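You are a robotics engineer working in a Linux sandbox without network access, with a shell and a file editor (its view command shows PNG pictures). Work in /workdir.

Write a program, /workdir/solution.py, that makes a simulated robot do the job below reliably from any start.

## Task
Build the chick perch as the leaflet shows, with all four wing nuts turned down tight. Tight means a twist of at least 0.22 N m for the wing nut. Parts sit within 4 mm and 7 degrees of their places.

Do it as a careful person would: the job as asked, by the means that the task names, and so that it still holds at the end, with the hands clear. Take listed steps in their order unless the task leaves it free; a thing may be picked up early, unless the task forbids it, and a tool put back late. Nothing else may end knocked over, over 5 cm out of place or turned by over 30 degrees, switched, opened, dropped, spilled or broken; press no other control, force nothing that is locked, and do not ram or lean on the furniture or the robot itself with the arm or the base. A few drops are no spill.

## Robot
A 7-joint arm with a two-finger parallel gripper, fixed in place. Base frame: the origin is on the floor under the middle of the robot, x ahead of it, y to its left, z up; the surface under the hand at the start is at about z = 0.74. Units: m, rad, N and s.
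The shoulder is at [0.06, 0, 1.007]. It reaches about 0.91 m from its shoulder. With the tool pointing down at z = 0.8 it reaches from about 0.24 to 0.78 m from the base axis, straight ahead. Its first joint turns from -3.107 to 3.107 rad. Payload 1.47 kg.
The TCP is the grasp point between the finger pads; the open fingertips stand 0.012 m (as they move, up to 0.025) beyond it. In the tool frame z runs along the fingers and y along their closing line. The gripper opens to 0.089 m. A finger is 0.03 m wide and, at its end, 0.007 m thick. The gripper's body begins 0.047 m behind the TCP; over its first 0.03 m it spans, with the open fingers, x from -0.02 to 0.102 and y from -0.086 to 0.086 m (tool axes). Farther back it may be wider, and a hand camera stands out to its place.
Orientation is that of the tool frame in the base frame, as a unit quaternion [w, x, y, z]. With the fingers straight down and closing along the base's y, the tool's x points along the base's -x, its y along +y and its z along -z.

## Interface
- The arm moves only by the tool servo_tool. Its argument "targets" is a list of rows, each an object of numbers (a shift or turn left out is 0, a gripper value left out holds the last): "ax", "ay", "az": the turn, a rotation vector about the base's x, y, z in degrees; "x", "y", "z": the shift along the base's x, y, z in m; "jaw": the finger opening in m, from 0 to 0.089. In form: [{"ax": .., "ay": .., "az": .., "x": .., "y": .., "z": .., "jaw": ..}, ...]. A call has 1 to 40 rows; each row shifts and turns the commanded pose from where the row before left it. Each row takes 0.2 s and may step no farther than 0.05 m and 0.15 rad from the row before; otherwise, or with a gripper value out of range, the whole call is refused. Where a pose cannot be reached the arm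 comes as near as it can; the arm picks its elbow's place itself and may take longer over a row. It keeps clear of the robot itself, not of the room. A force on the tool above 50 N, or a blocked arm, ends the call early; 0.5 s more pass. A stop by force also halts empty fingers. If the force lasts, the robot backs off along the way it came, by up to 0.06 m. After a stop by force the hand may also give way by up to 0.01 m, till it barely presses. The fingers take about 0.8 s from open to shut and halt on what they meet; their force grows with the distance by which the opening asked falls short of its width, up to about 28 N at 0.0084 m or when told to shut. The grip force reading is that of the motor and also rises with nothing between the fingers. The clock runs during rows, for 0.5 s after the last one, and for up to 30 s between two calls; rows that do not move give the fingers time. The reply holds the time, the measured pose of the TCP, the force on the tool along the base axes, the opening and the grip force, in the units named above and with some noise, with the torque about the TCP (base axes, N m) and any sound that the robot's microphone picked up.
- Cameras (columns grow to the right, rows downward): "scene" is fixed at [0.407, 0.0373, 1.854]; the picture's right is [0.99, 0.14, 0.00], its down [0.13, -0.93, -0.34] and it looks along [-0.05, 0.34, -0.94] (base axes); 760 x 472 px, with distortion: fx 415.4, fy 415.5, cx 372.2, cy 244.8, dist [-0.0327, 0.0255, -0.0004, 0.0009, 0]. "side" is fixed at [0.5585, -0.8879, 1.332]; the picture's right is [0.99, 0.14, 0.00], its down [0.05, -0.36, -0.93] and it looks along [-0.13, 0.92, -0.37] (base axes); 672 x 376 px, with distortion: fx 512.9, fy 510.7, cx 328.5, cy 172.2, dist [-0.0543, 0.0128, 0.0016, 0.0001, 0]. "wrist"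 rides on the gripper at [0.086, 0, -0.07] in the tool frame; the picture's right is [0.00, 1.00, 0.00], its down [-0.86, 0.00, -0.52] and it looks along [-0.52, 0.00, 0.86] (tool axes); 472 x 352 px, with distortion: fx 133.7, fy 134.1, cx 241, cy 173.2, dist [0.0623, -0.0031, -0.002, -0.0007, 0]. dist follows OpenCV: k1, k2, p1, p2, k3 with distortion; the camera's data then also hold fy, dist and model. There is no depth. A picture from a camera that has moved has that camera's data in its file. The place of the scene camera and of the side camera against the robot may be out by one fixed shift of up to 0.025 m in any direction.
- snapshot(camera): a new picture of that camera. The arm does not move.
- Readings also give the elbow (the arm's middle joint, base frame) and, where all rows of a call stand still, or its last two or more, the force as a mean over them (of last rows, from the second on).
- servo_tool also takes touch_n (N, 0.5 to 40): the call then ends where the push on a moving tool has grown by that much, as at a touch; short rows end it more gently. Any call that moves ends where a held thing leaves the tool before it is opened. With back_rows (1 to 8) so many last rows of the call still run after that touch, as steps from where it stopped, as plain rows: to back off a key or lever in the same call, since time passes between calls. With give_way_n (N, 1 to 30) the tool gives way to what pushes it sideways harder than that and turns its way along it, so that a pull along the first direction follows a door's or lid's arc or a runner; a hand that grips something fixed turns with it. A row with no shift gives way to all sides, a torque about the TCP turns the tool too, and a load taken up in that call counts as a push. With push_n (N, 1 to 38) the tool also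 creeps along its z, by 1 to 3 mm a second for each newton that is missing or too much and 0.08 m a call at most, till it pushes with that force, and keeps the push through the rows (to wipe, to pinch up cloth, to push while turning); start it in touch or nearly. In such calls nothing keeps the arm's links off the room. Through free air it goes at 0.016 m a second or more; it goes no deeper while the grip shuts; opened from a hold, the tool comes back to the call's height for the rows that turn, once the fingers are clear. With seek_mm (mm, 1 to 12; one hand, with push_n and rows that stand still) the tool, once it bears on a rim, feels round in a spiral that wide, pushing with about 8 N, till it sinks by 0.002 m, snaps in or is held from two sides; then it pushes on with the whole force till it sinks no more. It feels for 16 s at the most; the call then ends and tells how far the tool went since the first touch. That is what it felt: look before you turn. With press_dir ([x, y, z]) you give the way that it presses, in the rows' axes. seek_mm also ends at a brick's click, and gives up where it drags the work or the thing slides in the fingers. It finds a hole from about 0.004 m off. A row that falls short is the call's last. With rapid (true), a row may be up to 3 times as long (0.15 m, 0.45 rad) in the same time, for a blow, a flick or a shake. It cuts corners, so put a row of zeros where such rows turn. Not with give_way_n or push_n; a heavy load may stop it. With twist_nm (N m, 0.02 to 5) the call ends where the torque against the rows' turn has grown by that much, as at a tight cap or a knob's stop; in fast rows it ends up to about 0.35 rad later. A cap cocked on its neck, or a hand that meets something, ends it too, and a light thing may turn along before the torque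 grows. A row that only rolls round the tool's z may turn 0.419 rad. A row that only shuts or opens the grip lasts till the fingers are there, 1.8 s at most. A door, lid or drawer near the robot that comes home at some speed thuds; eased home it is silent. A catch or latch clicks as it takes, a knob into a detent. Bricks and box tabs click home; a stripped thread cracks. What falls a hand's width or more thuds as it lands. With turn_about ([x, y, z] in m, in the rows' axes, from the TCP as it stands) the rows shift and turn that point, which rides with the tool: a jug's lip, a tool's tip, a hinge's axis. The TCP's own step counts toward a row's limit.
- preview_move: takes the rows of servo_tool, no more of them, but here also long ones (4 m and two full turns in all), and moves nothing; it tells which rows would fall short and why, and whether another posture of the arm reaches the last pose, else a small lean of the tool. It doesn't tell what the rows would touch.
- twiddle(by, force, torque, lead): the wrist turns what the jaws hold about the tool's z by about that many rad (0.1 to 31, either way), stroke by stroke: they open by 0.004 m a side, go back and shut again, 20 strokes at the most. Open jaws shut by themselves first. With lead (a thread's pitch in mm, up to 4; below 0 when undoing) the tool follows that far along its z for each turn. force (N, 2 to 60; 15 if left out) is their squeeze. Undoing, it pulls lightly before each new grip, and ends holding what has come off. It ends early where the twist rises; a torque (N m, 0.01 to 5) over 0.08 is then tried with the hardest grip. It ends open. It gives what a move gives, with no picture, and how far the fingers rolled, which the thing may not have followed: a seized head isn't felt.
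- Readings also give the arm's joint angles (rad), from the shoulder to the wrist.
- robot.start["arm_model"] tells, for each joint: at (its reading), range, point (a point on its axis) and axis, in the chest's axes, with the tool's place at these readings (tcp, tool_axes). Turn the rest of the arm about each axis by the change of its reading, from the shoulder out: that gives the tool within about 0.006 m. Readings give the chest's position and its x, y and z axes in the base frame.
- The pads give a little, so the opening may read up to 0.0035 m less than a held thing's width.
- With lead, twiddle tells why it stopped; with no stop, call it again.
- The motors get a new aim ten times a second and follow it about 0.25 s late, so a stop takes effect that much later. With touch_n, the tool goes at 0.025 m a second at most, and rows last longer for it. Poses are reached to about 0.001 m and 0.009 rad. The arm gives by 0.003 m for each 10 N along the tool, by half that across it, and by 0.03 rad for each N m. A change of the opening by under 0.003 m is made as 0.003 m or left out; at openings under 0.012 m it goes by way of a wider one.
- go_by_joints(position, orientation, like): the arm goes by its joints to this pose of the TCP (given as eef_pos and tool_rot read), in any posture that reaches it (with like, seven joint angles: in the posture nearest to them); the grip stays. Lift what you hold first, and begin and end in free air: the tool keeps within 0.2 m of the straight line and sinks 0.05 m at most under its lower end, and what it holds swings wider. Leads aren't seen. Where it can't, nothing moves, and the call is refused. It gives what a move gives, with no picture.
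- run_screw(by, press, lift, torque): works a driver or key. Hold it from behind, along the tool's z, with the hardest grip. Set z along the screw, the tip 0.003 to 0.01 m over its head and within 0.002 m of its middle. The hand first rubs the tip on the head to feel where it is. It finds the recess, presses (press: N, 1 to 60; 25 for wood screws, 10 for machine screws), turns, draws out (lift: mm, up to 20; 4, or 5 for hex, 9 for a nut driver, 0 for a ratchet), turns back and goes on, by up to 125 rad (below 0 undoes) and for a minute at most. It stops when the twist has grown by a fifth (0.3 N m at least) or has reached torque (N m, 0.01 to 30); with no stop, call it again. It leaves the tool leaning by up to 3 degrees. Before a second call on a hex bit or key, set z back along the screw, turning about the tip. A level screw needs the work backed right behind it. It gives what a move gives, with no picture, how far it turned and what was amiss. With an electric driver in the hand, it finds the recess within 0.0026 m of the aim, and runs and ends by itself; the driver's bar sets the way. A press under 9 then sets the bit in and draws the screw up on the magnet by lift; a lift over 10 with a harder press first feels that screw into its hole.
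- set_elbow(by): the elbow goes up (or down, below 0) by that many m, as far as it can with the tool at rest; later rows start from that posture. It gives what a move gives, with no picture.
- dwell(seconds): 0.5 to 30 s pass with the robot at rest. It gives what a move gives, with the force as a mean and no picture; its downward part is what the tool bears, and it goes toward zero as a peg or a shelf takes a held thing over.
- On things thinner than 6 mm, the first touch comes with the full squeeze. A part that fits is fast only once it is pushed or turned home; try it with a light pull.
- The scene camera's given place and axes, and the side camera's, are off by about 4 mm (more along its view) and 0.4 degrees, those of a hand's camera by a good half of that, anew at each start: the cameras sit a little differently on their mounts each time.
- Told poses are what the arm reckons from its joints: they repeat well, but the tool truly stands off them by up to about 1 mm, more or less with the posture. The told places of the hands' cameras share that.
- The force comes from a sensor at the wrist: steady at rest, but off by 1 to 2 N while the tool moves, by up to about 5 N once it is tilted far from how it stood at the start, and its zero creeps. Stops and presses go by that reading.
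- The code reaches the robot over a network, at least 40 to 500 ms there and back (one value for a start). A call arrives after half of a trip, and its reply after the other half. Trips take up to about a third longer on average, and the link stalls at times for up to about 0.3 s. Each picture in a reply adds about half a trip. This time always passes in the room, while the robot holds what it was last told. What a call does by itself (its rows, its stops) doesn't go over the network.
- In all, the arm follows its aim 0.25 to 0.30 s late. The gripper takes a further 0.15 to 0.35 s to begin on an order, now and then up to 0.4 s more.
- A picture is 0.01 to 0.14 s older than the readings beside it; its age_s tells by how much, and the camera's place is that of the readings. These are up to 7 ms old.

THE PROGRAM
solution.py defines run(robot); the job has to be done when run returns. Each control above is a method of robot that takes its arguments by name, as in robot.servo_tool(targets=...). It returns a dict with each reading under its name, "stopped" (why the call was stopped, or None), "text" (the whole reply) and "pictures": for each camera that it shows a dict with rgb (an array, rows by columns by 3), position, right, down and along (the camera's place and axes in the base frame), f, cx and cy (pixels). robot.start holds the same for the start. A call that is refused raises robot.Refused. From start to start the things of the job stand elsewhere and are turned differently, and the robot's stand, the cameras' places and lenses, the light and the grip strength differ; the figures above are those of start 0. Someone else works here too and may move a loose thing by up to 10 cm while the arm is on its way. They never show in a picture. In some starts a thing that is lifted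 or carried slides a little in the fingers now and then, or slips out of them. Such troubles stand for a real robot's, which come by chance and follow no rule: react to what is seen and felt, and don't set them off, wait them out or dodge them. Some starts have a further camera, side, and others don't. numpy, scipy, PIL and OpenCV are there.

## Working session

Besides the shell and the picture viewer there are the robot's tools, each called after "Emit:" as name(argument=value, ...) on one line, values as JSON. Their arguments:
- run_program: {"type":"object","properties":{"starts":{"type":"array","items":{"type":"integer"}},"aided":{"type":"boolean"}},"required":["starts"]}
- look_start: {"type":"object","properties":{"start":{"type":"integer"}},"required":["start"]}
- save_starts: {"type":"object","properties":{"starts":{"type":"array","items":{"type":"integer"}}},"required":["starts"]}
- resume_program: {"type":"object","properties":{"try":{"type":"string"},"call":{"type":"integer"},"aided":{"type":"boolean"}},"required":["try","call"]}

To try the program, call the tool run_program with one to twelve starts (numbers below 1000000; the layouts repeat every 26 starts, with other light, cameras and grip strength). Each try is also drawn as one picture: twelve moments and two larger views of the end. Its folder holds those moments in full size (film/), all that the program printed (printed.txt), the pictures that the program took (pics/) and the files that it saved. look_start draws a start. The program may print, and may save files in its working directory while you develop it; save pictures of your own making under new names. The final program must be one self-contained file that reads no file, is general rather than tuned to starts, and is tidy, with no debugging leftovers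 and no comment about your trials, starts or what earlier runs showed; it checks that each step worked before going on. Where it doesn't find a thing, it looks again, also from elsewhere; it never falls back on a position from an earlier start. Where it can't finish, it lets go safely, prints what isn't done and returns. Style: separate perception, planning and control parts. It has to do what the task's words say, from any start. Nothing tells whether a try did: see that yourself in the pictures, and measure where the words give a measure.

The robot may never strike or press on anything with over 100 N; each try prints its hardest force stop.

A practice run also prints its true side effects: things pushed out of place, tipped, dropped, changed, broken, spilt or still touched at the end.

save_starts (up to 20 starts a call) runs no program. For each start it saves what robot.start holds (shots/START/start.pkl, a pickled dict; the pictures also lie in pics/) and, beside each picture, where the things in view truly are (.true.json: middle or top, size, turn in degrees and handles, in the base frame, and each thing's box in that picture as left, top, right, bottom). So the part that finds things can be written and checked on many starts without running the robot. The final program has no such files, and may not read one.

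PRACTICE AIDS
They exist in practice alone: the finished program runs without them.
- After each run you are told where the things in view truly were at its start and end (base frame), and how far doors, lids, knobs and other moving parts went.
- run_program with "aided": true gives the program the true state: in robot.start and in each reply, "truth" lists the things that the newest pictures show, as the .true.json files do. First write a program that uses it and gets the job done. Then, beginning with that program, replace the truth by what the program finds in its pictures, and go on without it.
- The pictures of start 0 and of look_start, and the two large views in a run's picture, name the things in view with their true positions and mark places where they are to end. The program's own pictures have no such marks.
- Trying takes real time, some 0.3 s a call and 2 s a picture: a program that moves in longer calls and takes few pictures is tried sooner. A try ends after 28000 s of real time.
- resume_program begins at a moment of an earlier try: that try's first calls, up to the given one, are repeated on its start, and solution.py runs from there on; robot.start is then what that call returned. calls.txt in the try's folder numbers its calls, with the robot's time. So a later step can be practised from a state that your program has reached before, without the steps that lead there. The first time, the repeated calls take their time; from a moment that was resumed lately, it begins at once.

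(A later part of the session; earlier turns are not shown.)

```bash
cd /workdir/dev; wc -l src/*; cat src/a_geometry.py src/b_models.py
```

```text
  118 src/a_geometry.py
  247 src/b_models.py
  227 src/c_perception.py
   91 src/d_scene.py
  210 src/e_planning.py
  102 src/f_control.py
  460 src/g_job.py
 1455 total
"""Builds the chick perch with one arm and the camera on its hand.

The parts of this file: geometry, models (kit and hand), perception, planning, control, the job.
Poses are 4 x 4 matrices in the robot's base frame; units are m, rad and N.
"""
from collections import namedtuple
from functools import lru_cache, partial
from heapq import heappop, heappush
from itertools import product

import cv2
import numpy as np
from scipy import ndimage
from scipy.spatial.transform import Rotation

# ======================================================================================
# Geometry
# ======================================================================================

TABLE = 0.74
SHOULDER = np.array([0.06, 0.0, 1.007])
UP = np.array([0.0, 0.0, 1.0])
DEG = np.pi / 180
inv = np.linalg.inv
norm = np.linalg.norm


def shift(x=0.0, y=0.0, z=0.0):
    pose = np.eye(4)
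    pose[:3, 3] = x, y, z
    return pose


def turn(x=0.0, y=0.0, z=0.0):
    """The pose turned by a rotation vector."""
    pose = np.eye(4)
    pose[:3, :3] = cv2.Rodrigues(np.array([x, y, z], float))[0]
    return pose


def nudge(step):
    """The pose given by three shifts and a rotation vector."""
    return shift(*step[:3]) @ turn(*step[3:])


def apply(pose, points):
    return np.asarray(points) @ pose[:3, :3].T + pose[:3, 3]


def place_of(pose):
    return pose[:3, 3]


def yaw_of(pose):
    return np.arctan2(pose[1, 0], pose[0, 0])


def lean_of(pose):
    """The angle between a pose's z axis and the vertical."""
    return np.arccos(np.clip(pose[2, 2], -1, 1))


def turn_between(start, end):
    return Rotation.from_matrix(end[:3, :3] @ start[:3, :3].T).as_rotvec()


def step_between(start, end):
    return np.r_[place_of(end) - place_of(start), turn_between(start, end)]


def stepped(pose, step):
    return shift(*step[:3]) @ turned_about(pose, place_of(pose), step[3:])


def pieces(step, length=0.045, swing=0.14):
    """A step cut into equal ones that are no longer and turn no farther than given."""
    count = int(max(1, np.ceil(norm(step[:3]) / length), np.ceil(norm(step[3:]) / swing)))
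    return [step / count] * count


def turned_about(pose, point, rotation):
    """The pose turned about a point by a rotation vector in the base's axes."""
    return shift(*point) @ turn(*rotation) @ shift(*-np.asarray(point)) @ pose


def standing(x, y, yaw=0.0, z=TABLE):
    return shift(x, y, z) @ turn(z=yaw)


def azimuth(point):
    return np.arctan2(point[1] - SHOULDER[1], point[0] - SHOULDER[0])


def hand_down(point, heading, tilt=0.0):
    """A tool pose with the fingers down and the camera towards heading; tilt raises the camera."""
    return standing(point[0], point[1], heading, point[2]) @ turn(y=-tilt) @ turn(x=np.pi)


def to_polar(tool):
    """A tool pose as radius, azimuth, height, roll from the outward direction and two leans."""
    point = place_of(tool)
    local = turn(z=-azimuth(point)) @ tool
    axis = np.cross(-UP, local[:3, 2])
    lean = axis * np.arccos(np.clip(-local[2, 2], -1, 1)) / max(norm(axis), 1e-9)
    roll = yaw_of(turn(*-lean) @ local)
    return np.array([norm((point - SHOULDER)[:2]), azimuth(point), point[2], roll, lean[0], lean[1]])


def from_polar(polar):
    radius, bearing, height, roll, lean_x, lean_y = polar
    return (standing(SHOULDER[0], SHOULDER[1], bearing, height) @ shift(radius)
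            @ turn(lean_x, lean_y) @ turn(z=roll) @ turn(x=np.pi))


def line(start, end):
    """Evenly spaced poses on the straight way, without its start."""
    steps = pieces(step_between(start, end))
    return [stepped(start, step * (index + 1)) for index, step in enumerate(steps)]
# ======================================================================================
# Models: the kit and the hand
# ======================================================================================

Solid = namedtuple("Solid", "middle half round")
Patch = namedtuple("Patch", "height cue region")


def block(xs, ys, zs, round=False):
    low, high = np.min([xs, ys, zs], axis=1), np.max([xs, ys, zs], axis=1)
    return Solid((low + high) / 2, (high - low) / 2, round)


def distance_to(solid, points, grounded=False):
    """Signed distance of points from a solid; a grounded one reaches down without end."""
    offset = points - solid.middle
    over = np.abs(offset) - solid.half
    if grounded:
        over[..., 2] = offset[..., 2] - solid.half[2]
    if solid.round:
        over = np.stack([np.hypot(offset[..., 0], offset[..., 1]) - solid.half[0], over[..., 2]], -1)
    return norm(np.maximum(over, 0), axis=-1) + np.minimum(over.max(-1), 0)


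def skin(solid, spacing):
    """Points all over a solid's surface."""
    grid = np.stack(np.meshgrid(*[np.linspace(-1, 1, int(np.ceil(2 * half / spacing)) + 1)
                                  for half in solid.half]), -1).reshape(-1, 3)
    grid = grid[np.abs(grid).max(1) == 1]
    if solid.round:
        grid[:, :2] *= (np.abs(grid[:, :2]).max(1) / np.maximum(norm(grid[:, :2], axis=1), 1e-9))[:, None]
    return solid.middle + grid * solid.half


def circle(radius):
    """Outward and tangent unit vectors round a level circle."""
    angles = np.linspace(0, 2 * np.pi, int(max(12, radius / 0.0003)), endpoint=False)
    outward = np.stack([np.cos(angles), np.sin(angles), 0 * angles], 1)
    return outward, np.cross(UP, outward)


class Shape:
    """A kind of thing, with its foot at z = 0.

    blocks are boxes, lathes are (x, y, [(radius, z), ...]) from the bottom up, holes are (x, y, z, radius).
    patches tell how it looks from above, and period is the turn after which it looks the same (0: round).
    """

    def __init__(self, name, blocks=(), lathes=(), holes=(), patches=(), period=0.0, sharp=True):
        self.name, self.lathes, self.patches, self.period, self.sharp = name, lathes, patches, period, sharp
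        self.solids = list(blocks)
        for x, y, profile in lathes:
            for (r0, z0), (r1, z1) in zip(profile, profile[1:]):
                if z1 > z0:
                    radius = (r0 + r1) / 2
                    self.solids.append(block((x - radius, x + radius), (y - radius, y + radius), (z0, z1), True))
        self.skin = np.vstack([skin(solid, 0.008) for solid in self.solids])
        self.core = np.vstack([skin(solid._replace(half=0.7 * solid.half), 0.008) for solid in self.solids])
        self.height = self.skin[:, 2].max()
        self.radius = norm(self.skin[:, :2], axis=1).max()
        self.creases = [edge for solid in blocks for edge in self.block_edges(solid)]
        for x, y, z, radius in holes:
            outward, tangent = circle(radius)
            self.creases.append(np.hstack([[x, y, z] + radius * outward, tangent, 0 * outward + UP]))

    def holds(self, points):
        return np.min([distance_to(solid, points) for solid in self.solids], axis=0) < 0

    def block_edges(self, solid):
        for axis in range(3):
            along, side, other = np.roll(np.eye(3), -axis, axis=0)
            count = int(max(2, solid.half[axis] / 0.0015))
            steps = ((np.arange(count) + 0.5) / count * 2 - 1)[:, None]
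            for first in (side, -side):
                for second in (other, -other):
                    points = solid.middle + (first + second + steps * along) * solid.half
                    seam = self.holds(points + 2e-4 * (first - second)) | self.holds(points + 2e-4 * (second - first))
                    yield np.hstack([points, 0 * points + along, 0 * points + 0.3 * (first + second)])[~seam]

    def outline(self, eye):
        """Rows of point, tangent and outward vector for the edges that may show from eye."""
        edges = list(self.creases)
        for x, y, profile in self.lathes:
            seen = eye - [x, y, 0]
            closed = np.array([(0, profile[0][1]), *profile, (0, profile[-1][1])], float)
            normals = np.diff(closed, axis=0)[:, ::-1] * [1, -1]
            normals /= norm(normals, axis=1, keepdims=True)
            for (radius, z), below, above in zip(profile, normals, normals[1:]):
                outward, tangent = circle(radius)
                points = radius * outward + z * UP
                facing = [((seen - points) * (n[0] * outward + n[1] * UP)).sum(1) > 0 for n in (below, above)]
                shows = (facing[0] != facing[1]) | (facing[0] & (below @ above < 0.5) & self.sharp)
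                edges.append(np.hstack([points + [x, y, 0], tangent, outward])[shows])
            for (r0, z0), (r1, z1) in zip(profile, profile[1:]):
                cosine = (r0 + (r1 - r0) * (seen[2] - z0) / (z1 - z0)) / norm(seen[:2]) if z1 > z0 else 1
                if abs(cosine) < 1:
                    count = int(max(1, (z1 - z0) / 0.002))
                    steps = (np.arange(count)[:, None] + 0.5) / count
                    for angle in np.arctan2(seen[1], seen[0]) + np.arccos(cosine) * np.array([-1, 1]):
                        outward = np.array([np.cos(angle), np.sin(angle), 0])
                        way = (r1 - r0) * outward + (z1 - z0) * UP
                        points = [x, y, z0] + r0 * outward + steps * way
                        edges.append(np.hstack([points, 0 * points + way / norm(way), 0 * points + outward]))
        return np.vstack(edges)


def band(inner, outer):
    return lambda x, y: (np.hypot(x, y) >= inner) & (np.hypot(x, y) < outer)


def strips(x_near, x_far, y_near, y_far):
    """A rectangle with its mirror images about both axes."""
    return lambda x, y: (abs(x) >= x_near) & (abs(x) < x_far) & (abs(y) >= y_near) & (abs(y) < y_far)


def area(x_low, x_high, y_far):
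    return lambda x, y: (x > x_low) & (x < x_high) & (abs(y) < y_far)


HOLE_Y = 0.125                          # bolts, peg holes and rail holes lie this far from the middle
NOTCH_X, FRONT_X, REAR_X = -0.085, 0.0, 0.085
NOTCH_Z, RUNNER_Z = 0.030, 0.038
RAIL_Z, SPACER_Z = 0.019, 0.045
BOLT_TOP = {FRONT_X: 0.1078, REAR_X: 0.1528}
STUB = 0.0165                           # of the cup and the mirror
PEG_HEAD = 0.037                        # the head begins this far above the peg's tip


def rail(name, cue, holes):
    return Shape(name, [block((-0.165, 0.165), (-0.017, 0.017), (0, RAIL_Z))], period=np.pi,
                 holes=[(x, 0, RAIL_Z, 0.004) for x in holes],
                 patches=[Patch(RAIL_Z, cue, strips(0, 0.11, 0, 0.013)),
                          Patch(RAIL_Z, cue, strips(0.135, 0.16, 0, 0.013)),
                          Patch(RAIL_Z, "no " + cue, strips(0, 0.16, 0.021, 0.027)),
                          Patch(RAIL_Z, "no " + cue, strips(0.17, 0.18, 0, 0.013))])


BASE = Shape(
    "base", period=2 * np.pi,
    blocks=[block(xs, (side * 0.0805, side * 0.1695), (0, top)) for side in (-1, 1)
            for xs, top in (((-0.125, -0.103), RUNNER_Z), ((-0.103, -0.067), NOTCH_Z), ((-0.067, 0.125), RUNNER_Z))]
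    + [block((-0.002, 0.087), (-0.0805, 0.0805), (0, RUNNER_Z))],
    lathes=[(x, y, [(0.003, RUNNER_Z), (0.003, top)]) for x, top in BOLT_TOP.items() for y in (-HOLE_Y, HOLE_Y)],
    holes=[(NOTCH_X, y, NOTCH_Z, 0.004) for y in (-HOLE_Y, HOLE_Y)],
    patches=[Patch(RUNNER_Z, "pale", strips(0, 0.12, 0.085, 0.165)),
             Patch(RUNNER_Z, "pale", area(0.003, 0.082, 0.08)),
             Patch(RUNNER_Z, "no pale", area(-0.125, -0.008, 0.075)),
             Patch(RUNNER_Z, "no pale", area(0.093, 0.125, 0.075)),
             Patch(RUNNER_Z, "no pale", strips(0.13, 0.15, 0.085, 0.165))])
PALE_RAIL = rail("pale rail", "pale", (-HOLE_Y, HOLE_Y))
STAINED_RAIL = rail("stained rail", "stain", (-HOLE_Y, HOLE_Y))
SPACER = Shape(
    "spacer", lathes=[(0, 0, [(0.0175, 0), (0.0175, SPACER_Z)])], holes=[(0, 0, SPACER_Z, 0.0046)],
    patches=[Patch(SPACER_Z, "pale", band(0.007, 0.0155)), Patch(SPACER_Z, "no pale", band(0, 0.0035)),
             Patch(SPACER_Z, "no pale", band(0.021, 0.026))])
PEG = Shape(
    "peg", lathes=[(0, 0, [(0.004, 0), (0.004, PEG_HEAD), (0.0075, PEG_HEAD), (0.0095, 0.043), (0.0095, 0.049),
                           (0.0075, 0.055)])],
    patches=[Patch(0.051, "stain", band(0, 0.007)), Patch(0.051, "no stain", band(0.012, 0.017))])
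NUT = Shape(
    "wing nut", period=np.pi, lathes=[(0, 0, [(0.009, 0), (0.007, 0.01)])],
    blocks=[block((side * 0.007, side * 0.0195), (-0.002, 0.002), (0.004, 0.021)) for side in (-1, 1)],
    patches=[Patch(0.0097, "shine", band(0.0042, 0.0066)), Patch(0.0097, "no shine", band(0, 0.0025)),
             Patch(0.0097, "cloth", strips(0, 0.006, 0.0095, 0.014)),
             Patch(0.0185, "shine", strips(0.01, 0.018, 0, 0.0018)),
             Patch(0.0185, "no shine", strips(0.01, 0.02, 0.0035, 0.007))])
CUP = Shape(
    "cup", blocks=[block((-0.005, 0.005), (-0.005, 0.005), (0, STUB))],
    lathes=[(0, 0, [(0.019, STUB), (0.0203, 0.025), (0.0217, 0.034), (0.023, 0.043), (0.021, 0.043), (0.02, 0.036)])],
    sharp=False,
    patches=[Patch(0.04, "red", band(0, 0.02)), Patch(0.04, "no red", band(0.026, 0.032))])
MIRROR = Shape(
    "mirror", period=np.pi,
    blocks=[block((-0.028, 0.028), (-0.006, 0.006), (STUB, 0.087)), block((-0.005, 0.005), (-0.005, 0.005), (0, STUB))],
    patches=[Patch(0.087, "yellow", strips(0, 0.025, 0, 0.004)), Patch(0.087, "no yellow", strips(0, 0.025, 0.009, 0.015)),
             Patch(0.087, "no yellow", strips(0.031, 0.037, 0, 0.005))])
HOLDER = Shape("holder", [block((-0.026, 0.026), (-0.1, 0.138), (0, 0.04))])     # about the cup's socket
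LEAFLET = Shape(                                                                 # about the middle of its foot
    "leaflet", period=2 * np.pi,
    blocks=[block((0.025 * step - 0.01, 0.2), (-0.225, 0.225), (0, 0.045 * (step + 1))) for step in range(6)],
    patches=[Patch(0.0, "cloth", area(-0.025, -0.005, 0.2)), Patch(0.02, "no cloth", area(0.004, 0.024, 0.21)),
             Patch(0.12, "paper", area(0.045, 0.09, 0.21)),
             Patch(0.06, "no paper", lambda x, y: (abs(x - 0.033) < 0.015) & (abs(abs(y) - 0.24) < 0.015))])
ROBOT_FOOT = Shape("robot", lathes=[(0, 0, [(0.085, 0), (0.085, 0.33)])])
SOCKET_Z = 0.023                        # the cup's and the mirror's foot in the holder

WIDE_OPEN = 0.089
CAMERA = shift(0.086, 0, -0.07)         # the camera's place in the tool frame


def fingertip(gap):
    """How far the fingertips stand beyond the TCP; the fingers swing on a parallel linkage."""
    return np.sqrt(0.055 ** 2 - (gap / 2 - 0.009035) ** 2) - 0.02984


def finger_solids(gap):
    tip, face = fingertip(gap), gap / 2
    solids = []
    for side in (-1, 1):
        for half_x, inner, outer, near, far in ((0.016, 0, 0.0068, 0, 0.043), (0.009, 0, 0.0135, 0.009, 0.043),
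                                                (0.009, -0.003, 0.026, 0.043, 0.056),
                                                (0.009, 0.005, 0.0415, 0.056, 0.08)):
            solids.append(block((-half_x, half_x), (side * (face + inner), side * (face + outer)),
                                (tip - near, tip - far)))
    return solids


BODY_SKIN = np.vstack([skin(solid, spacing) for solid, spacing in (
    (block((-0.03, 0.03), (-0.054, 0.054), (-0.047, -0.07)), 0.007),
    (block((-0.038, 0.038), (-0.054, 0.054), (-0.07, -0.15)), 0.02),
    (block((-0.06, -0.036), (-0.016, 0.016), (-0.083, -0.122)), 0.013),
    (block((0.072, 0.107), (-0.013, 0.013), (-0.064, -0.1)), 0.012),
    (block((0.035, 0.075), (-0.013, 0.013), (-0.085, -0.125)), 0.02),
    (block((-0.05, 0.05), (-0.05, 0.05), (-0.15, -0.3), True), 0.035))])


@lru_cache(maxsize=None)
def hand_skin(gap):
    return np.vstack([BODY_SKIN] + [skin(solid, 0.006) for solid in finger_solids(gap)])


class Thing:
    """One thing in the room. It is loose until it has been built in."""

    def __init__(self, shape, pose, loose=False):
        self.shape, self.pose, self.loose = shape, pose, loose
        self.lost = False               # its pose is only a guess
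        self.shunned = []               # tool poses at which taking it has failed

    @property
    def place(self):
        return place_of(self.pose)




def distances(points, things, far=0.03):
    """For each point, up to far, the distance to the nearest thing; what stands counts down to the table."""
    least = np.full(len(points), far)
    for thing in things:
        local = apply(inv(thing.pose), points)
        upright = thing.pose[2, 2] > 0.98
        near = (local[:, 2] < thing.shape.height + far) & (np.hypot(*local.T[:2]) < thing.shape.radius + far)
        if near.any():
            gaps = [distance_to(solid, local[near], upright) for solid in thing.shape.solids]
            least[near] = np.min([least[near], *gaps], axis=0)
    return least
```

```bash
cd /workdir/dev; cat src/c_perception.py src/d_scene.py
```

```text
# ======================================================================================
# Perception
# ======================================================================================

Sighting = namedtuple("Sighting", "pose score")


def ramp(values, zero, one):
    return np.clip((values - zero) / (one - zero), 0, 1)


def sample(image, pixels, how=cv2.INTER_LINEAR):
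    pixels = pixels.astype(np.float32)
    return cv2.remap(image, pixels[..., 0], pixels[..., 1], how, borderMode=cv2.BORDER_CONSTANT)


class View:
    """One picture of the hand's camera; mount corrects the camera's told place."""

    BODY_ROW = 268                      # below this row the gripper's body fills the picture

    def __init__(self, picture, tool, gap, mount):
        self.image = cv2.GaussianBlur(np.asarray(picture["rgb"], np.float32), (0, 0), 0.6)
        self.focal = np.array([picture["f"], picture["fy"]])
        self.centre = np.array([picture["cx"], picture["cy"]])
        self.dist = np.array(picture["dist"], float)
        axes = np.stack([picture["right"], picture["down"], picture["along"]], 1)
        self.told = shift(*picture["position"])
        self.told[:3, :3] = Rotation.from_matrix(axes).as_matrix()
        self.camera = self.told @ mount
        self.tool = tool
        self.free = self.beside_hand(gap)
        self.cues = self.read_colours()

    def project(self, points, camera=None):
        camera = self.camera if camera is None else camera
        local = (points - place_of(camera)) @ camera[:3, :3]
        x, y = (local[..., axis] / np.maximum(local[..., 2], 1e-3) for axis in (0, 1))
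        k1, k2, p1, p2 = self.dist[:4]
        square = np.minimum(x * x + y * y, 6)
        gain = 1 + k1 * square + k2 * square ** 2
        return np.stack([x * gain + 2 * p1 * x * y + p2 * (square + 2 * x * x),
                         y * gain + 2 * p2 * x * y + p1 * (square + 2 * y * y)], -1) * self.focal + self.centre

    def beside_hand(self, gap):
        """1 where the picture shows the room and 0 where it shows the hand."""
        hand = np.zeros(self.image.shape[:2], np.uint8)
        for solid in finger_solids(gap):
            corners = self.project(apply(self.tool, skin(solid, 0.02)))
            cv2.fillConvexPoly(hand, cv2.convexHull(np.round(corners).astype(np.int32)), 1)
        hand[self.BODY_ROW:], hand[:3], hand[:, :3], hand[:, -3:] = 1, 1, 1, 1
        return 1 - cv2.dilate(hand, np.ones((5, 5), np.uint8))

    def read_colours(self):
        """How much each pixel looks like each material, judged against the table's green."""
        log = np.log(self.image + 4)
        colour = np.dstack([log[..., 0] - log[..., 1], log[..., 2] - log[..., 1], log[..., 1]])
        green = (colour[..., 0] < -0.15) & (colour[..., 1] < -0.08) & (self.image[..., 1] > 20) & (self.free > 0)
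        red, blue, light = np.moveaxis(colour - np.median(colour[green if green.any() else self.free > 0], 0), 2, 0)
        ruddy = red - 0.3 * light
        cues = {"cloth": ramp(red, 0.3, 0.12) * ramp(blue, 0.5, 0.35),
                "paper": ramp(light, 0.1, 0.4) * ramp(red, 0.15, 0.3),
                "pale": ramp(red, 0.2, 0.35) * ramp(ruddy, 0.7, 0.5) * ramp(light, -0.2, 0.3),
                "stain": ramp(ruddy, 0.5, 0.75) * ramp(red, 0.4, 0.55),
                "red": ramp(ruddy, 0.9, 1.3),
                "yellow": ramp(blue, -0.45, -0.8) * ramp(light, -0.1, 0.3) * ramp(red, 0.2, 0.35),
                "shine": ramp(red + light, 0.0, 1.2) * ramp(red - 0.5 * blue, 0.5, 0.3)}
        return {name: np.round(255 * cue).astype(np.uint8) for name, cue in cues.items()}

    def find_edges(self, points, tangents, reach):
        """For points on a model's edges: the picture's edge within reach pixels, its normal and its contrast."""
        pixels = self.project(points)
        along = self.project(points + 1e-4 * tangents) - pixels
        along /= norm(along, axis=1, keepdims=True) + 1e-12
        across = along[:, ::-1] * [-1, 1]
        offsets = np.arange(-reach - 1.5, reach + 1.51, 0.5)
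        lines = pixels[:, None] + offsets[:, None] * across[:, None]
        profile = sum(sample(self.image, lines + side * along[:, None], cv2.INTER_CUBIC) for side in (-0.7, 0.7)) / 2
        change = profile[:, 2:] - profile[:, :-2]
        slope, offsets = norm(change, axis=2), offsets[1:-1]
        peaks = (slope[:, 1:-1] >= slope[:, :-2]) & (slope[:, 1:-1] >= slope[:, 2:])
        best = np.argmax(peaks * slope[:, 1:-1] * np.exp(-0.5 * (offsets[1:-1] / reach) ** 2), 1) + 1
        rows = np.arange(len(points))
        before, top, after = (slope[rows, best + step] for step in (-1, 0, 1))
        found = offsets[best] + np.clip(0.25 * (after - before) / np.maximum(2 * top - before - after, 1e-6), -1, 1)
        found += 0.15 * np.sign(change[rows, best].sum(1))          # blur spreads the brighter side
        contrast = top * peaks[rows, best - 1] / (norm(profile[rows, best + 1], axis=1) + 60)
        return pixels + found[:, None] * across, across, contrast


def from_above(views, cue, height, xs, ys, slant=1.8):
    """A cue mapped onto a level plane, each spot taken from the views that look most steeply down on it."""
    total, weights = np.zeros((2, len(ys), len(xs)), np.float32)
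    for view in views:
        eye = place_of(view.camera) - height * UP
        columns, rows = (np.flatnonzero(abs(axis - at) < slant * eye[2]) for axis, at in ((xs, eye[0]), (ys, eye[1])))
        if len(columns) and len(rows):
            x, y = np.meshgrid(xs[columns], ys[rows])
            pixels = view.project(np.dstack([x, y, 0 * x + height]))
            square = (x - eye[0]) ** 2 + (y - eye[1]) ** 2 + eye[2] ** 2
            weight = sample(view.free, pixels, cv2.INTER_NEAREST) * (eye[2] ** 2 / square) ** 6 / square
            total[np.ix_(rows, columns)] += weight * sample(view.cues[cue], pixels) / 255
            weights[np.ix_(rows, columns)] += weight
    return total / np.maximum(weights, 1e-9)


def spot(shape, views, middle, span, foot=TABLE, cell=0.002, most=1):
    """The places within span of middle that look most like a standing shape, the likeliest first."""
    margin = int((shape.radius + 0.018) / cell)
    steps = np.arange(-int(span / cell) - margin, int(span / cell) + margin + 1) * cell
    xs, ys = middle[0] + steps, middle[1] + steps
    maps = {key: from_above(views, key[1], foot + key[0], xs, ys)
            for key in {(patch.height, patch.cue.split()[-1]) for patch in shape.patches}}
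    x, y = np.meshgrid(*[np.arange(-margin, margin + 1) * cell] * 2)
    best, yaws = np.zeros((2, len(steps) - 2 * margin, len(steps) - 2 * margin))
    for yaw in np.arange(0, max(shape.period, 1e-6), np.clip(2.5 * cell / shape.radius, 2 * DEG, 12 * DEG)):
        along, across = x * np.cos(yaw) + y * np.sin(yaw), y * np.cos(yaw) - x * np.sin(yaw)
        score = 1
        for patch in shape.patches:
            region = patch.region(along, across).astype(np.float32)
            share = cv2.matchTemplate(maps[patch.height, patch.cue.split()[-1]], region / region.sum(), cv2.TM_CCORR)
            score = score * (1 - share if patch.cue.startswith("no ") else share)
        yaws[score > best] = yaw
        best = np.maximum(best, score)
    sightings = []
    smooth = cv2.GaussianBlur(best, (0, 0), 1.5)
    rows, columns = np.nonzero(smooth == ndimage.maximum_filter(smooth, int(0.015 / cell) | 1))
    for index in np.argsort(-smooth[rows, columns])[:most]:
        row, column = rows[index], columns[index]
        pose = standing(xs[column + margin], ys[row + margin], yaws[row, column], foot)
        sightings.append(Sighting(pose, best[max(row - 1, 0):row + 2, max(column - 1, 0):column + 2].max()))
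    return sightings


def hidden(points, eye, things):
    """Which of the points cannot be seen from eye for the things in between."""
    covered = np.zeros(len(points), bool)
    for shape, pose in things:
        start = apply(inv(pose), points)
        way = apply(inv(pose), eye) - start
        way[abs(way) < 1e-9] = 1e-9
        for solid in shape.solids:
            near, far = (solid.middle - solid.half - start) / way, (solid.middle + solid.half - start) / way
            enter, leave = np.minimum(near, far).max(1), np.maximum(near, far).min(1)
            if solid.round:
                offset, square = (start - solid.middle)[:, :2], (way[:, :2] ** 2).sum(1)
                closest = -(offset * way[:, :2]).sum(1) / square
                miss = ((offset + closest[:, None] * way[:, :2]) ** 2).sum(1)
                half = np.sqrt(np.maximum(solid.half[0] ** 2 - miss, 0) / square)
                enter, leave = np.maximum(enter, closest - half), np.minimum(leave, closest + half)
            covered |= np.maximum(enter, 0) < np.minimum(leave, 1)
    return covered


def match_edges(shape, pose, view, others, reach):
    """The shape's edge points that show in a view, with the picture's edges next to them."""
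    eye = place_of(view.camera)
    outline = shape.outline(apply(inv(pose), eye))
    points = apply(pose, outline[:, :3])
    tangents, outward = outline[:, 3:6] @ pose[:3, :3].T, outline[:, 6:] @ pose[:3, :3].T
    shows = (sample(view.free, view.project(points)[None], cv2.INTER_NEAREST)[0] > 0) & (points[:, 2] > TABLE + 0.005)
    shows &= ((points - eye) @ view.camera[:3, 2] > 0.03) & (norm((points - eye)[:, :2], axis=1) < 0.26)
    shows[shows] = ~hidden((points + 0.001 * outward)[shows], eye, [(shape, pose), *others])
    return (points[shows], *view.find_edges(points[shows], tangents[shows], reach)) if shows.any() else None


def shows(thing, view, things):
    """Whether a view bears out that a thing is at its pose: it covers the cloth there, and has edges."""
    eye, points = place_of(view.camera), apply(thing.pose, thing.shape.core)
    pixels = view.project(points)[None]
    seen = (sample(view.free, pixels, cv2.INTER_NEAREST)[0] > 0) & ~hidden(points, eye, nearby(thing.shape, thing.pose, things))
    if seen.mean() < 0.2:
        return True
    bare = sample(view.cues["cloth"], pixels)[0][seen].mean() / 255
    return bare < (0.7 if thing.shape is NUT else 0.2) and fit(thing.shape, thing.pose, [view], things, [0.0005] * 6, (2,)).score > 0.3


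def nearby(shape, pose, things):
    return [(thing.shape, thing.pose) for thing in things
            if norm((thing.place - place_of(pose))[:2]) < thing.shape.radius + shape.radius + 0.1]


def fit(shape, pose, views, things, spread, reaches=(4, 3, 2, 1.5), pivot=None, calibrate=False):
    """Moves a pose until the shape's edges lie on the pictures' edges.

    spread is how far the pose may be out, as three shifts and three turns about pivot (by default its own frame).
    Gives a Sighting, whose score is the share of the outline that was matched.
    With calibrate, the camera's mount is fitted too and the views are corrected.
    """
    pivot = pose if pivot is None else pivot
    others = nearby(shape, pose, things)
    spread = np.array([*spread, *([0.004] * 3 + [0.01] * 3 if calibrate else [])]) + 1e-7
    values, score = np.zeros(len(spread)), 0.0

    def motion(trial):
        return pivot @ nudge(trial[:6]) @ inv(pivot)

    def misses(trial, view, points, edges, normals):
        camera = view.told @ nudge(trial[6:]) if calibrate else view.camera
        return ((view.project(apply(motion(trial), points), camera) - edges) * normals).sum(1)

    for reach in reaches:
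        rows = []
        for view in views:
            match = match_edges(shape, motion(values) @ pose, view, others, reach)
            if match:
                seen = (view, apply(inv(motion(values)), match[0]), match[1], match[2])
                miss = misses(values, *seen)
                slopes = [(misses(values + step, *seen) - miss) / 1e-6 for step in 1e-6 * np.eye(len(values))]
                rows.append(np.stack([miss, match[3], *slopes], 1))
        if not rows:
            return Sighting(pose, 0.0)
        rows = np.vstack(rows)
        miss, strength, slopes = rows[:, 0], np.clip(rows[:, 1] / 0.12, 0, 1) ** 2, rows[:, 2:]
        step = np.zeros(len(values))
        for _ in range(6):
            weights = strength / (1 + ((miss + slopes @ step) / (0.35 * reach)) ** 2) ** 2
            step = -np.linalg.solve(slopes.T @ (slopes * weights[:, None]) + np.diag(spread ** -2),
                                    slopes.T @ (weights * miss) + values / spread ** 2)
        values += step
        score = np.mean(strength * (abs(miss + slopes @ step) < 0.7))
        if calibrate:
            for view in views:
                view.camera = view.told @ nudge(values[6:])
    return Sighting(motion(values) @ pose, score)




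LEAST_SCORE = {BASE: 0.55, LEAFLET: 0.3, PALE_RAIL: 0.6, STAINED_RAIL: 0.4, SPACER: 0.45, PEG: 0.35, NUT: 0.12,
               CUP: 0.4, MIRROR: 0.5}
KIT = {PALE_RAIL: 1, STAINED_RAIL: 2, MIRROR: 1, CUP: 1, SPACER: 6, PEG: 2, NUT: 4}


def cell_for(shape):
    """A map's cell that suits the size of a shape's features."""
    return {BASE: 0.005, LEAFLET: 0.007, PALE_RAIL: 0.003, STAINED_RAIL: 0.003, NUT: 0.0015}.get(shape, 0.002)


class Scene:
    """What is known of the table and the things on it."""

    def __init__(self):
        self.things = [Thing(ROBOT_FOOT, standing(*SHOULDER[:2]))]
        self.table = None
        self.base = None
        self.built = []

    def add(self, shape, pose, loose=False):
        self.things.append(Thing(shape, pose, loose))
        return self.things[-1]

    def without(self, *left_out):
        return [thing for thing in self.things if thing not in left_out]

    def loose(self, shape):
        return [thing for thing in self.things if thing.loose and thing.shape is shape]

    def within_table(self, point):
        """How far a point lies inside the table's outline."""
        return cv2.pointPolygonTest(self.table, (float(point[0]), float(point[1])), True)

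    def trace_table(self, views):
        steps = np.arange(-1.1, 1.1, 0.008)
        cloth = ndimage.binary_opening(from_above(views, "cloth", TABLE, steps, steps) > 0.5, iterations=2)
        labels, _ = ndimage.label(cloth)
        rows, columns = np.nonzero(labels == np.argmax(np.bincount(labels.ravel(), cloth.ravel())))
        self.table = cv2.convexHull(np.stack([steps[columns], steps[rows]], 1).astype(np.float32))

    def move_base(self, pose):
        """Puts the base, with all that is built onto it, at a new pose."""
        motion = pose @ inv(self.base.pose)
        for thing in [self.base, *self.built]:
            thing.pose = motion @ thing.pose

    def sightings(self, shape, views, middle, span, apart_from, foot=TABLE):
        """Likely places of a shape on the table that none of the given things accounts for, the best first."""
        found, taken = [], list(apart_from)
        for pose, score in spot(shape, views, middle, span, foot, cell_for(shape), most=60):
            core = apply(pose, [0, 0, 0.8 * shape.height])
            if score > LEAST_SCORE[shape] and self.within_table(core) > -0.005 and distances(core[None], taken)[0] > 0.002:
                found.append(Sighting(pose, score))
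                taken.append(Thing(shape, pose))
        return found

    def refined(self, thing, pose, views):
        """A loose thing's pose, fitted to the views from a first guess."""
        spread = (0.004, 0.004, 0.0005, 0, 0, min(0.15, 0.004 / thing.shape.radius) * (thing.shape.period > 0))
        if thing.shape in (CUP, MIRROR):        # these keep the way they face in the holder
            pose = standing(*place_of(pose)[:2], yaw_of(thing.pose), pose[2, 3])
        return fit(thing.shape, pose, views, self.without(thing), spread).pose

    def take_stock(self, views):
        """Finds the parts of the kit."""
        for shape, count in KIT.items():
            middle, span, foot = self.table.mean((0, 1)), 0.7, TABLE
            if shape in (CUP, MIRROR):
                foot += SOCKET_Z
            if shape is CUP and self.loose(MIRROR):
                middle, span = self.loose(MIRROR)[0].place, 0.1
            for pose, _ in self.sightings(shape, views, middle, span, self.things, foot)[:count]:
                thing = self.add(shape, pose, loose=True)
                thing.pose = self.refined(thing, pose, views)
            if shape is CUP and self.loose(CUP) and self.loose(MIRROR):
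                self.add_holder(self.loose(CUP)[0], self.loose(MIRROR)[0], views)

    def add_holder(self, cup, mirror, views):
        """The holder lies under the cup and the mirror, and keeps both square to itself."""
        way = cup.place - mirror.place
        guess = standing(*cup.place[:2], np.arctan2(-way[0], way[1]))
        holder = self.add(HOLDER, fit(HOLDER, guess, views, self.things, (0.001, 0.001, 0, 0, 0, 0.03)).pose)
        for thing in (cup, mirror):
            thing.pose = standing(*thing.place[:2], yaw_of(holder.pose), thing.place[2])

    def built_in(self, shape, x):
        """The thing of a kind that is built in nearest to a row of the base."""
        return min((thing for thing in self.built if thing.shape is shape),
                   key=lambda thing: abs(apply(inv(self.base.pose), thing.place)[0] - x))
```

```bash
cd /workdir/dev; cat src/e_planning.py src/f_control.py
```

```text
# ======================================================================================
# Planning
# ======================================================================================

# A way to hold a kind of part. The hand twists about the part's axis and tilts about its own closing line (degrees);
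# it aims at a height and a station along the part, which lie at a depth and an offset in the pads. Skews are
# further twists and leans that the closing pads straighten out. Earlier entries are better.
Hold = namedtuple("Hold", "height twists tilts depths offsets stations skews", defaults=[(0.0,), (0.0,), ((0, 0),)])
Grasp = namedtuple("Grasp", "tool opening grip width cost")

ALL_ROUND = tuple(range(0, 360, 15))
TILTS = (0, 15, -15, 30, -30, 42)
SKEWS = tuple((twist, lean) for lean in (0, 12, -12, 24, -24) for twist in (0, 20, -20))
RAIL_HOLD = Hold(0.011, (0, 180), (0, 12, -12, 24), (0.008, 0.005, 0.002), stations=(0.03, 0.0, -0.03))
RAIL_END_HOLD = RAIL_HOLD._replace(stations=(0.0, -0.05, 0.05, -0.09, 0.09, -0.12))
HOLDS = {                               # good for building a part in
    PALE_RAIL: [RAIL_HOLD],
    STAINED_RAIL: [RAIL_HOLD],
    SPACER: [Hold(0.033, ALL_ROUND, TILTS, (0.012, 0.005), (0.0, -0.006))],
    PEG: [Hold(0.046, ALL_ROUND, TILTS, (0.01, 0.005), (0.0, -0.006, 0.006))],
    NUT: [Hold(0.008, (0, 180), (0,), (0.005,))],
    CUP: [Hold(0.037, ALL_ROUND, TILTS, (0.01, 0.006))],
    MIRROR: [Hold(0.074, (0, 180), TILTS, (0.012,))],
}
ROUGH_HOLDS = {                         # good enough for moving a part to a better place
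    **HOLDS,
    PALE_RAIL: [RAIL_END_HOLD],
    STAINED_RAIL: [RAIL_END_HOLD],
    NUT: [Hold(0.008, (0, 180), TILTS, (0.005, 0.002), (0.0, -0.008, 0.008), skews=SKEWS[:3]),
          Hold(0.017, (0, 180), (*TILTS, 55), (0.005,), (0.0, -0.009, 0.009), (-0.012, 0.012), SKEWS),
          Hold(0.016, (90, 270), (*TILTS, 55), (0.006, 0.003), (0.0, -0.008, 0.008), skews=SKEWS[:3])],
}
SPARES = (0.008, 0.005, 0.003)          # room between each open finger and the part
ROLL_LIMIT = 160 * DEG
ROOMY = 0.006                           # more clearance than this is no better for a grasp
TIGHT = 0.0012
TRAVEL_ROOM = 0.015


def stretch(tool):
    """The way from the shoulder to the wrist for a tool pose."""
    axis = tool[:3, 2]
    flange = place_of(tool) - 0.247 * axis - SHOULDER
    across = flange - (flange @ axis) * axis
    return flange - 0.076 * across / norm(across)


def in_reach(tool):
    wrist = stretch(tool)
    return norm(wrist) <= 0.632 and norm(wrist[:2]) >= 0.13 and abs(to_polar(tool)[3]) <= ROLL_LIMIT


def within_reach(polar):
    """The tool pose for a polar pose, drawn in or pushed out as far as the arm needs."""
    polar = np.array(polar)
    for _ in range(150):
        wrist = stretch(from_polar(polar))
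        if norm(wrist) > 0.633:
            polar[0] -= 0.003
        elif norm(wrist[:2]) < 0.129 or polar[0] < 0.19:
            polar[0] += 0.003
        else:
            break
    return from_polar(polar)


def room(tool, points, things):
    """How far points that ride on the tool stay from the things and the table."""
    points = apply(tool, points)
    return min(distances(points, things).min(), points[:, 2].min() - TABLE)


def crowding(clearance):
    return 3 * (max(0.0, ROOMY - clearance) / ROOMY) ** 2


def width_between(pads, thing):
    """How far the fingers must open for a thing; pads is the pose of the middle between their tips."""
    points = apply(inv(pads) @ thing.pose, thing.shape.skin)
    return 2 * np.abs(points[(abs(points[:, 0]) < 0.02) & (points[:, 2] < 0.001), 1]).max()


def grasps(thing, holds, things):
    """The clear ways to take a thing, the best first."""
    options = []
    for rank, hold in enumerate(holds):
        for twist, tilt, (skew, lean), *choices in product(
                hold.twists, hold.tilts, hold.skews, *map(enumerate, (hold.depths, hold.offsets, hold.stations))):
            ranks, (depth, offset, station) = zip(*choices)
            aim, within = thing.pose @ turn(z=twist * DEG) @ shift(station, 0, hold.height), shift(-offset, 0, depth)
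            pads = aim @ hand_down((0, 0, 0), skew * DEG, tilt * DEG) @ turn(x=lean * DEG) @ within
            if abs(pads[2, 1]) < 0.12 + abs(lean * DEG) and pads[2, 2] < -0.55 and in_reach(pads @ shift(z=-0.024)):
                angles = abs(tilt) + abs(skew) + 3 * abs(lean) + np.arccos(-pads[2, 2]) / DEG
                cost = angles / 40 + 0.4 * (rank + sum(ranks)) + 0.1 * abs(to_polar(pads)[3])
                options.append((cost, len(options), pads, aim @ hand_down((0, 0, 0), 0, tilt * DEG) @ within))
    ready = []
    for cost, index, pads, square in sorted(options):
        while ready and ready[0][0] <= cost:
            yield heappop(ready)[2]
        width = width_between(square, thing)
        back = shift(z=-fingertip(width))
        for spare in SPARES:
            opening = round(width_between(pads, thing) + 2 * spare, 3)
            points = apply(pads @ back, hand_skin(opening))
            lowest = min(points[:, 2].min(), apply(pads @ back, hand_skin(round(width, 3)))[:, 2].min())
            if lowest > TABLE + TIGHT and (clearance := distances(points, things).min()) > TIGHT:
                total = cost + crowding(min(spare, clearance))
                grasp = Grasp(pads @ back, opening, inv(square @ back) @ thing.pose, width, total)
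                heappush(ready, (total, (index, spare), grasp))
    while ready:
        yield heappop(ready)[2]


def seating(grip, width, seats, things):
    """Of the poses that a held thing may take, the one that suits the hand best, or None."""
    options = []
    for seat in seats:
        tool = seat @ inv(grip)
        if tool[2, 2] < -0.55 and in_reach(tool) and in_reach(shift(z=0.06) @ tool):
            points = apply(tool, hand_skin(round(width + 2 * SPARES[1], 3)))
            clearance = distances(points, things).min()
            if clearance > TIGHT and points[:, 2].min() > TABLE:
                options.append((crowding(clearance / 2) + 0.1 * abs(to_polar(tool)[3]), len(options), seat))
    return min(options)[2] if options else None


def transfer(thing, holds, seats, things, shunned=()):
    """The best grasp from which a thing can also be put onto one of the seats, or None."""
    tried = set()
    for grasp in grasps(thing, holds, things):
        if any(norm(grasp.tool - tool) < 0.3 for tool in shunned):
            continue
        kind = tuple(np.round(grasp.grip[:3, 2:] if len(seats) > 4 else grasp.grip[:3], 3).ravel())
        if kind not in tried and seating(grasp.grip, grasp.width, seats, things) is not None:
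            return grasp
        tried.add(kind)
    return None


def travel(start, end, points, things):
    """A clear way for points on the tool: up, round the robot and down, as lists of poses."""
    def leg(first, last):
        count = int(np.ceil(abs(last - first) / [0.03, 0.05, 0.03, 0.11, 0.09, 0.09] - 0.05).max())
        return [within_reach(first + (last - first) * step / count) for step in range(1, count + 1)]

    first, last, best = to_polar(start), to_polar(end), None
    needed = [min(TRAVEL_ROOM, room(start, points, things)) - 0.001, TRAVEL_ROOM,
              min(TRAVEL_ROOM, room(end, points, things)) - 0.001]
    for height in np.arange(max(first[2], last[2]), 1.17, 0.02):
        out, back = (np.array([*polar[:2], height, *polar[3:]]) for polar in (first, last))
        legs = [leg(first, out), leg(out, back), leg(back, last)]
        lack = max((least - room(pose, points, things) for poses, least in zip(legs, needed) for pose in poses), default=0)
        if best is None or lack < best[0]:
            best = lack, legs
        if lack <= 0:
            break
    legs = [poses for poses in best[1] if poses] or [[end]]
    legs[-1][-1] = end
    return legs


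def viewpoint(eye, points, things):
    """A clear tool pose that brings the camera as near as may be to eye, or None."""
    options = []
    tilts = (28, 10) if eye[2] > TABLE + 0.22 else (10, 28)
    for tilt, roll in product(tilts, (0, -45, 45, -90, 90)):
        wish = hand_down(eye, azimuth(eye) + roll * DEG, tilt * DEG) @ inv(CAMERA)
        for rise in np.arange(0, 0.2, 0.02):
            tool = within_reach(to_polar(shift(z=rise) @ wish))
            if room(tool, points, things) > TRAVEL_ROOM:
                miss = norm(place_of(tool @ CAMERA) - eye)
                options.append((miss + 0.0002 * abs(roll) + 0.0005 * abs(tilt - tilts[0]), len(options), tool))
                break
        if options and min(options)[0] < 0.006:
            break
    return min(options)[2] if options else None


def survey_eyes(scene, height=0.26, spacing=0.17):
    """Places for the camera that cover the table as far as the arm reaches, to and fro."""
    eyes = []
    for lap, radius in enumerate((0.31, 0.47, 0.63, 0.78)):
        for bearing in np.arange(-1.4, 2.8, spacing / radius)[::(-1) ** lap]:
            eye = np.array([*SHOULDER[:2] + radius * np.array([np.cos(bearing), np.sin(bearing)]), TABLE + height])
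            if scene.within_table(eye) > -0.01 and distances(eye[None] - 0.2 * UP, scene.things, 0.1)[0] > -0.02:
                eyes.append(eye)
    return eyes


def free_spot(scene, thing):
    """An upright pose for a thing on a free part of the table that the hand reaches well."""
    spots = [standing(*SHOULDER[:2], bearing) @ standing(radius, 0, twist, 0)
             for radius, bearing, twist in product(np.arange(0.3, 0.63, 0.02), np.arange(-1.4, 2.8, 0.04), (0, 0.8, -0.8))]
    spine = np.linspace(-1, 1, 9)[:, None] * [thing.shape.radius, 0, 0]
    spots = [pose for pose in spots if min(map(scene.within_table, apply(pose, spine[::8]))) > 0.04]
    clear = distances(np.vstack([apply(pose, spine) for pose in spots]), scene.without(thing), 0.07)
    errands = norm([place_of(pose) - thing.place for pose in spots], axis=1)
    return spots[np.argmax(clear.reshape(len(spots), -1).min(1) - 0.02 * errands)]


def spun(seat, twists):
    return [seat @ turn(z=twist * DEG) for twist in twists]


def spiral(reach):
    """Steps on the arm's grid round a middle, the nearest first."""
    steps = [np.array(step, float) for step in product(range(-reach, reach + 1), repeat=2)]
    return sorted((step for step in steps if 0 < norm(step) < reach + 0.5), key=lambda step: (norm(step), np.arctan2(*step)))


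# ======================================================================================
# Control
# ======================================================================================

GRID = 0.00104                          # the arm comes to rest in steps of about this length
SLACK = np.repeat([0.0006, 0.33 * DEG], 3)      # so it stands at most this far from its commanded pose
STILL = np.zeros(6)


class Setback(Exception):
    """A step did not work out this time."""


class Arm:
    """The arm, its gripper and its camera. tool is the measured pose and aim the commanded one."""

    def __init__(self, robot):
        self.robot = robot
        self.mount = np.eye(4)
        self.note(robot.start)

    def note(self, reply, aim=None):
        w, x, y, z = reply["tool_rot"]
        self.tool = shift(*reply["eef_pos"])
        self.tool[:3, :3] = Rotation.from_quat([x, y, z, w]).as_matrix()
        self.aim = self.tool if aim is None else stepped(self.tool, np.clip(step_between(self.tool, aim), -SLACK, SLACK))
        self.gap = reply["finger_gap"]
        self.force = np.array(reply.get("mean force", reply["contact_force"]))
        self.torque = np.array(reply["wrist_torque"])
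        self.joints = np.array(reply["joint angles"])
        self.stopped = bool(reply["stopped"])

    @property
    def height(self):
        return self.tool[2, 3]

    def send(self, rows, **options):
        """Runs rows, each a step or an opening of the fingers; False if something stopped them."""
        for first in range(0, len(rows), 40):
            targets, aim = [], self.aim
            for row in rows[first:first + 40]:
                if np.ndim(row):
                    targets.append(dict(zip(("x", "y", "z", "ax", "ay", "az"), (row * np.repeat([1, 1 / DEG], 3)).tolist())))
                    aim = stepped(aim, row)
                else:
                    targets.append({"jaw": float(min(row, WIDE_OPEN))})
            self.note(self.robot.servo_tool(targets=targets, **options), aim)
            if self.stopped:
                return False
        return True

    def follow(self, *legs):
        """Goes through lists of poses, with a pause at the end of each."""
        rows, last = [], self.aim
        for poses in legs:
            for goal in poses:
                for pose in line(last, goal):
                    rows.append(step_between(last, pose))
                    last = pose
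            rows += [STILL] * 2
        return self.send(rows)

    def settle(self, goal):
        """Closes what small gap is left to a goal."""
        for _ in range(2):
            step = step_between(self.aim, goal)
            if (abs(step) > SLACK / 3).any():
                self.send([*pieces(step, 0.015, 0.06), STILL])

    def feel(self, way, touch, pace=0.002):
        """Moves straight along way until the push has grown by touch; False if it did."""
        return self.send(pieces(np.r_[way, 0, 0, 0], pace), touch_n=touch)

    def lower_to(self, height, touch, pace=0.002):
        return self.feel(min(height - self.aim[2, 3], 0) * UP, touch, pace)

    def rolling(self, angle, pace=0.4):
        """The rows that roll a downward tool, anticlockwise from above."""
        return pieces(np.r_[0, 0, 0, angle * UP], swing=pace)

    def rest(self):
        """Stands still for a steady reading of the force and the torque."""
        self.send([STILL] * 3)

    def unwind(self):
        """Goes to a high pose in the posture that has the elbow up and the wrist unrolled."""
        self.send([WIDE_OPEN, *pieces(np.r_[max(0.0, 1.09 - self.height) * UP, 0, 0, 0])])
        bearing = azimuth(place_of(self.tool))
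        goal = from_polar([0.4, bearing, 1.09, 0, 0, 0])
        x, y, z, w = Rotation.from_matrix(goal[:3, :3]).as_quat()
        self.note(self.robot.go_by_joints(position=place_of(goal).tolist(), orientation=[w, x, y, z],
                                          like=[bearing, -0.2, 0, 1.9, 0, 1.4, 0]))

    def raise_elbow(self):
        """Brings an elbow that has drifted sideways back over the arm."""
        if abs(self.joints[2]) > 0.5:
            self.note(self.robot.set_elbow(by=0.1), self.aim)

    def look(self):
        return View(self.robot.snapshot(camera="wrist")["pictures"]["wrist"], self.tool, self.gap, self.mount)
```

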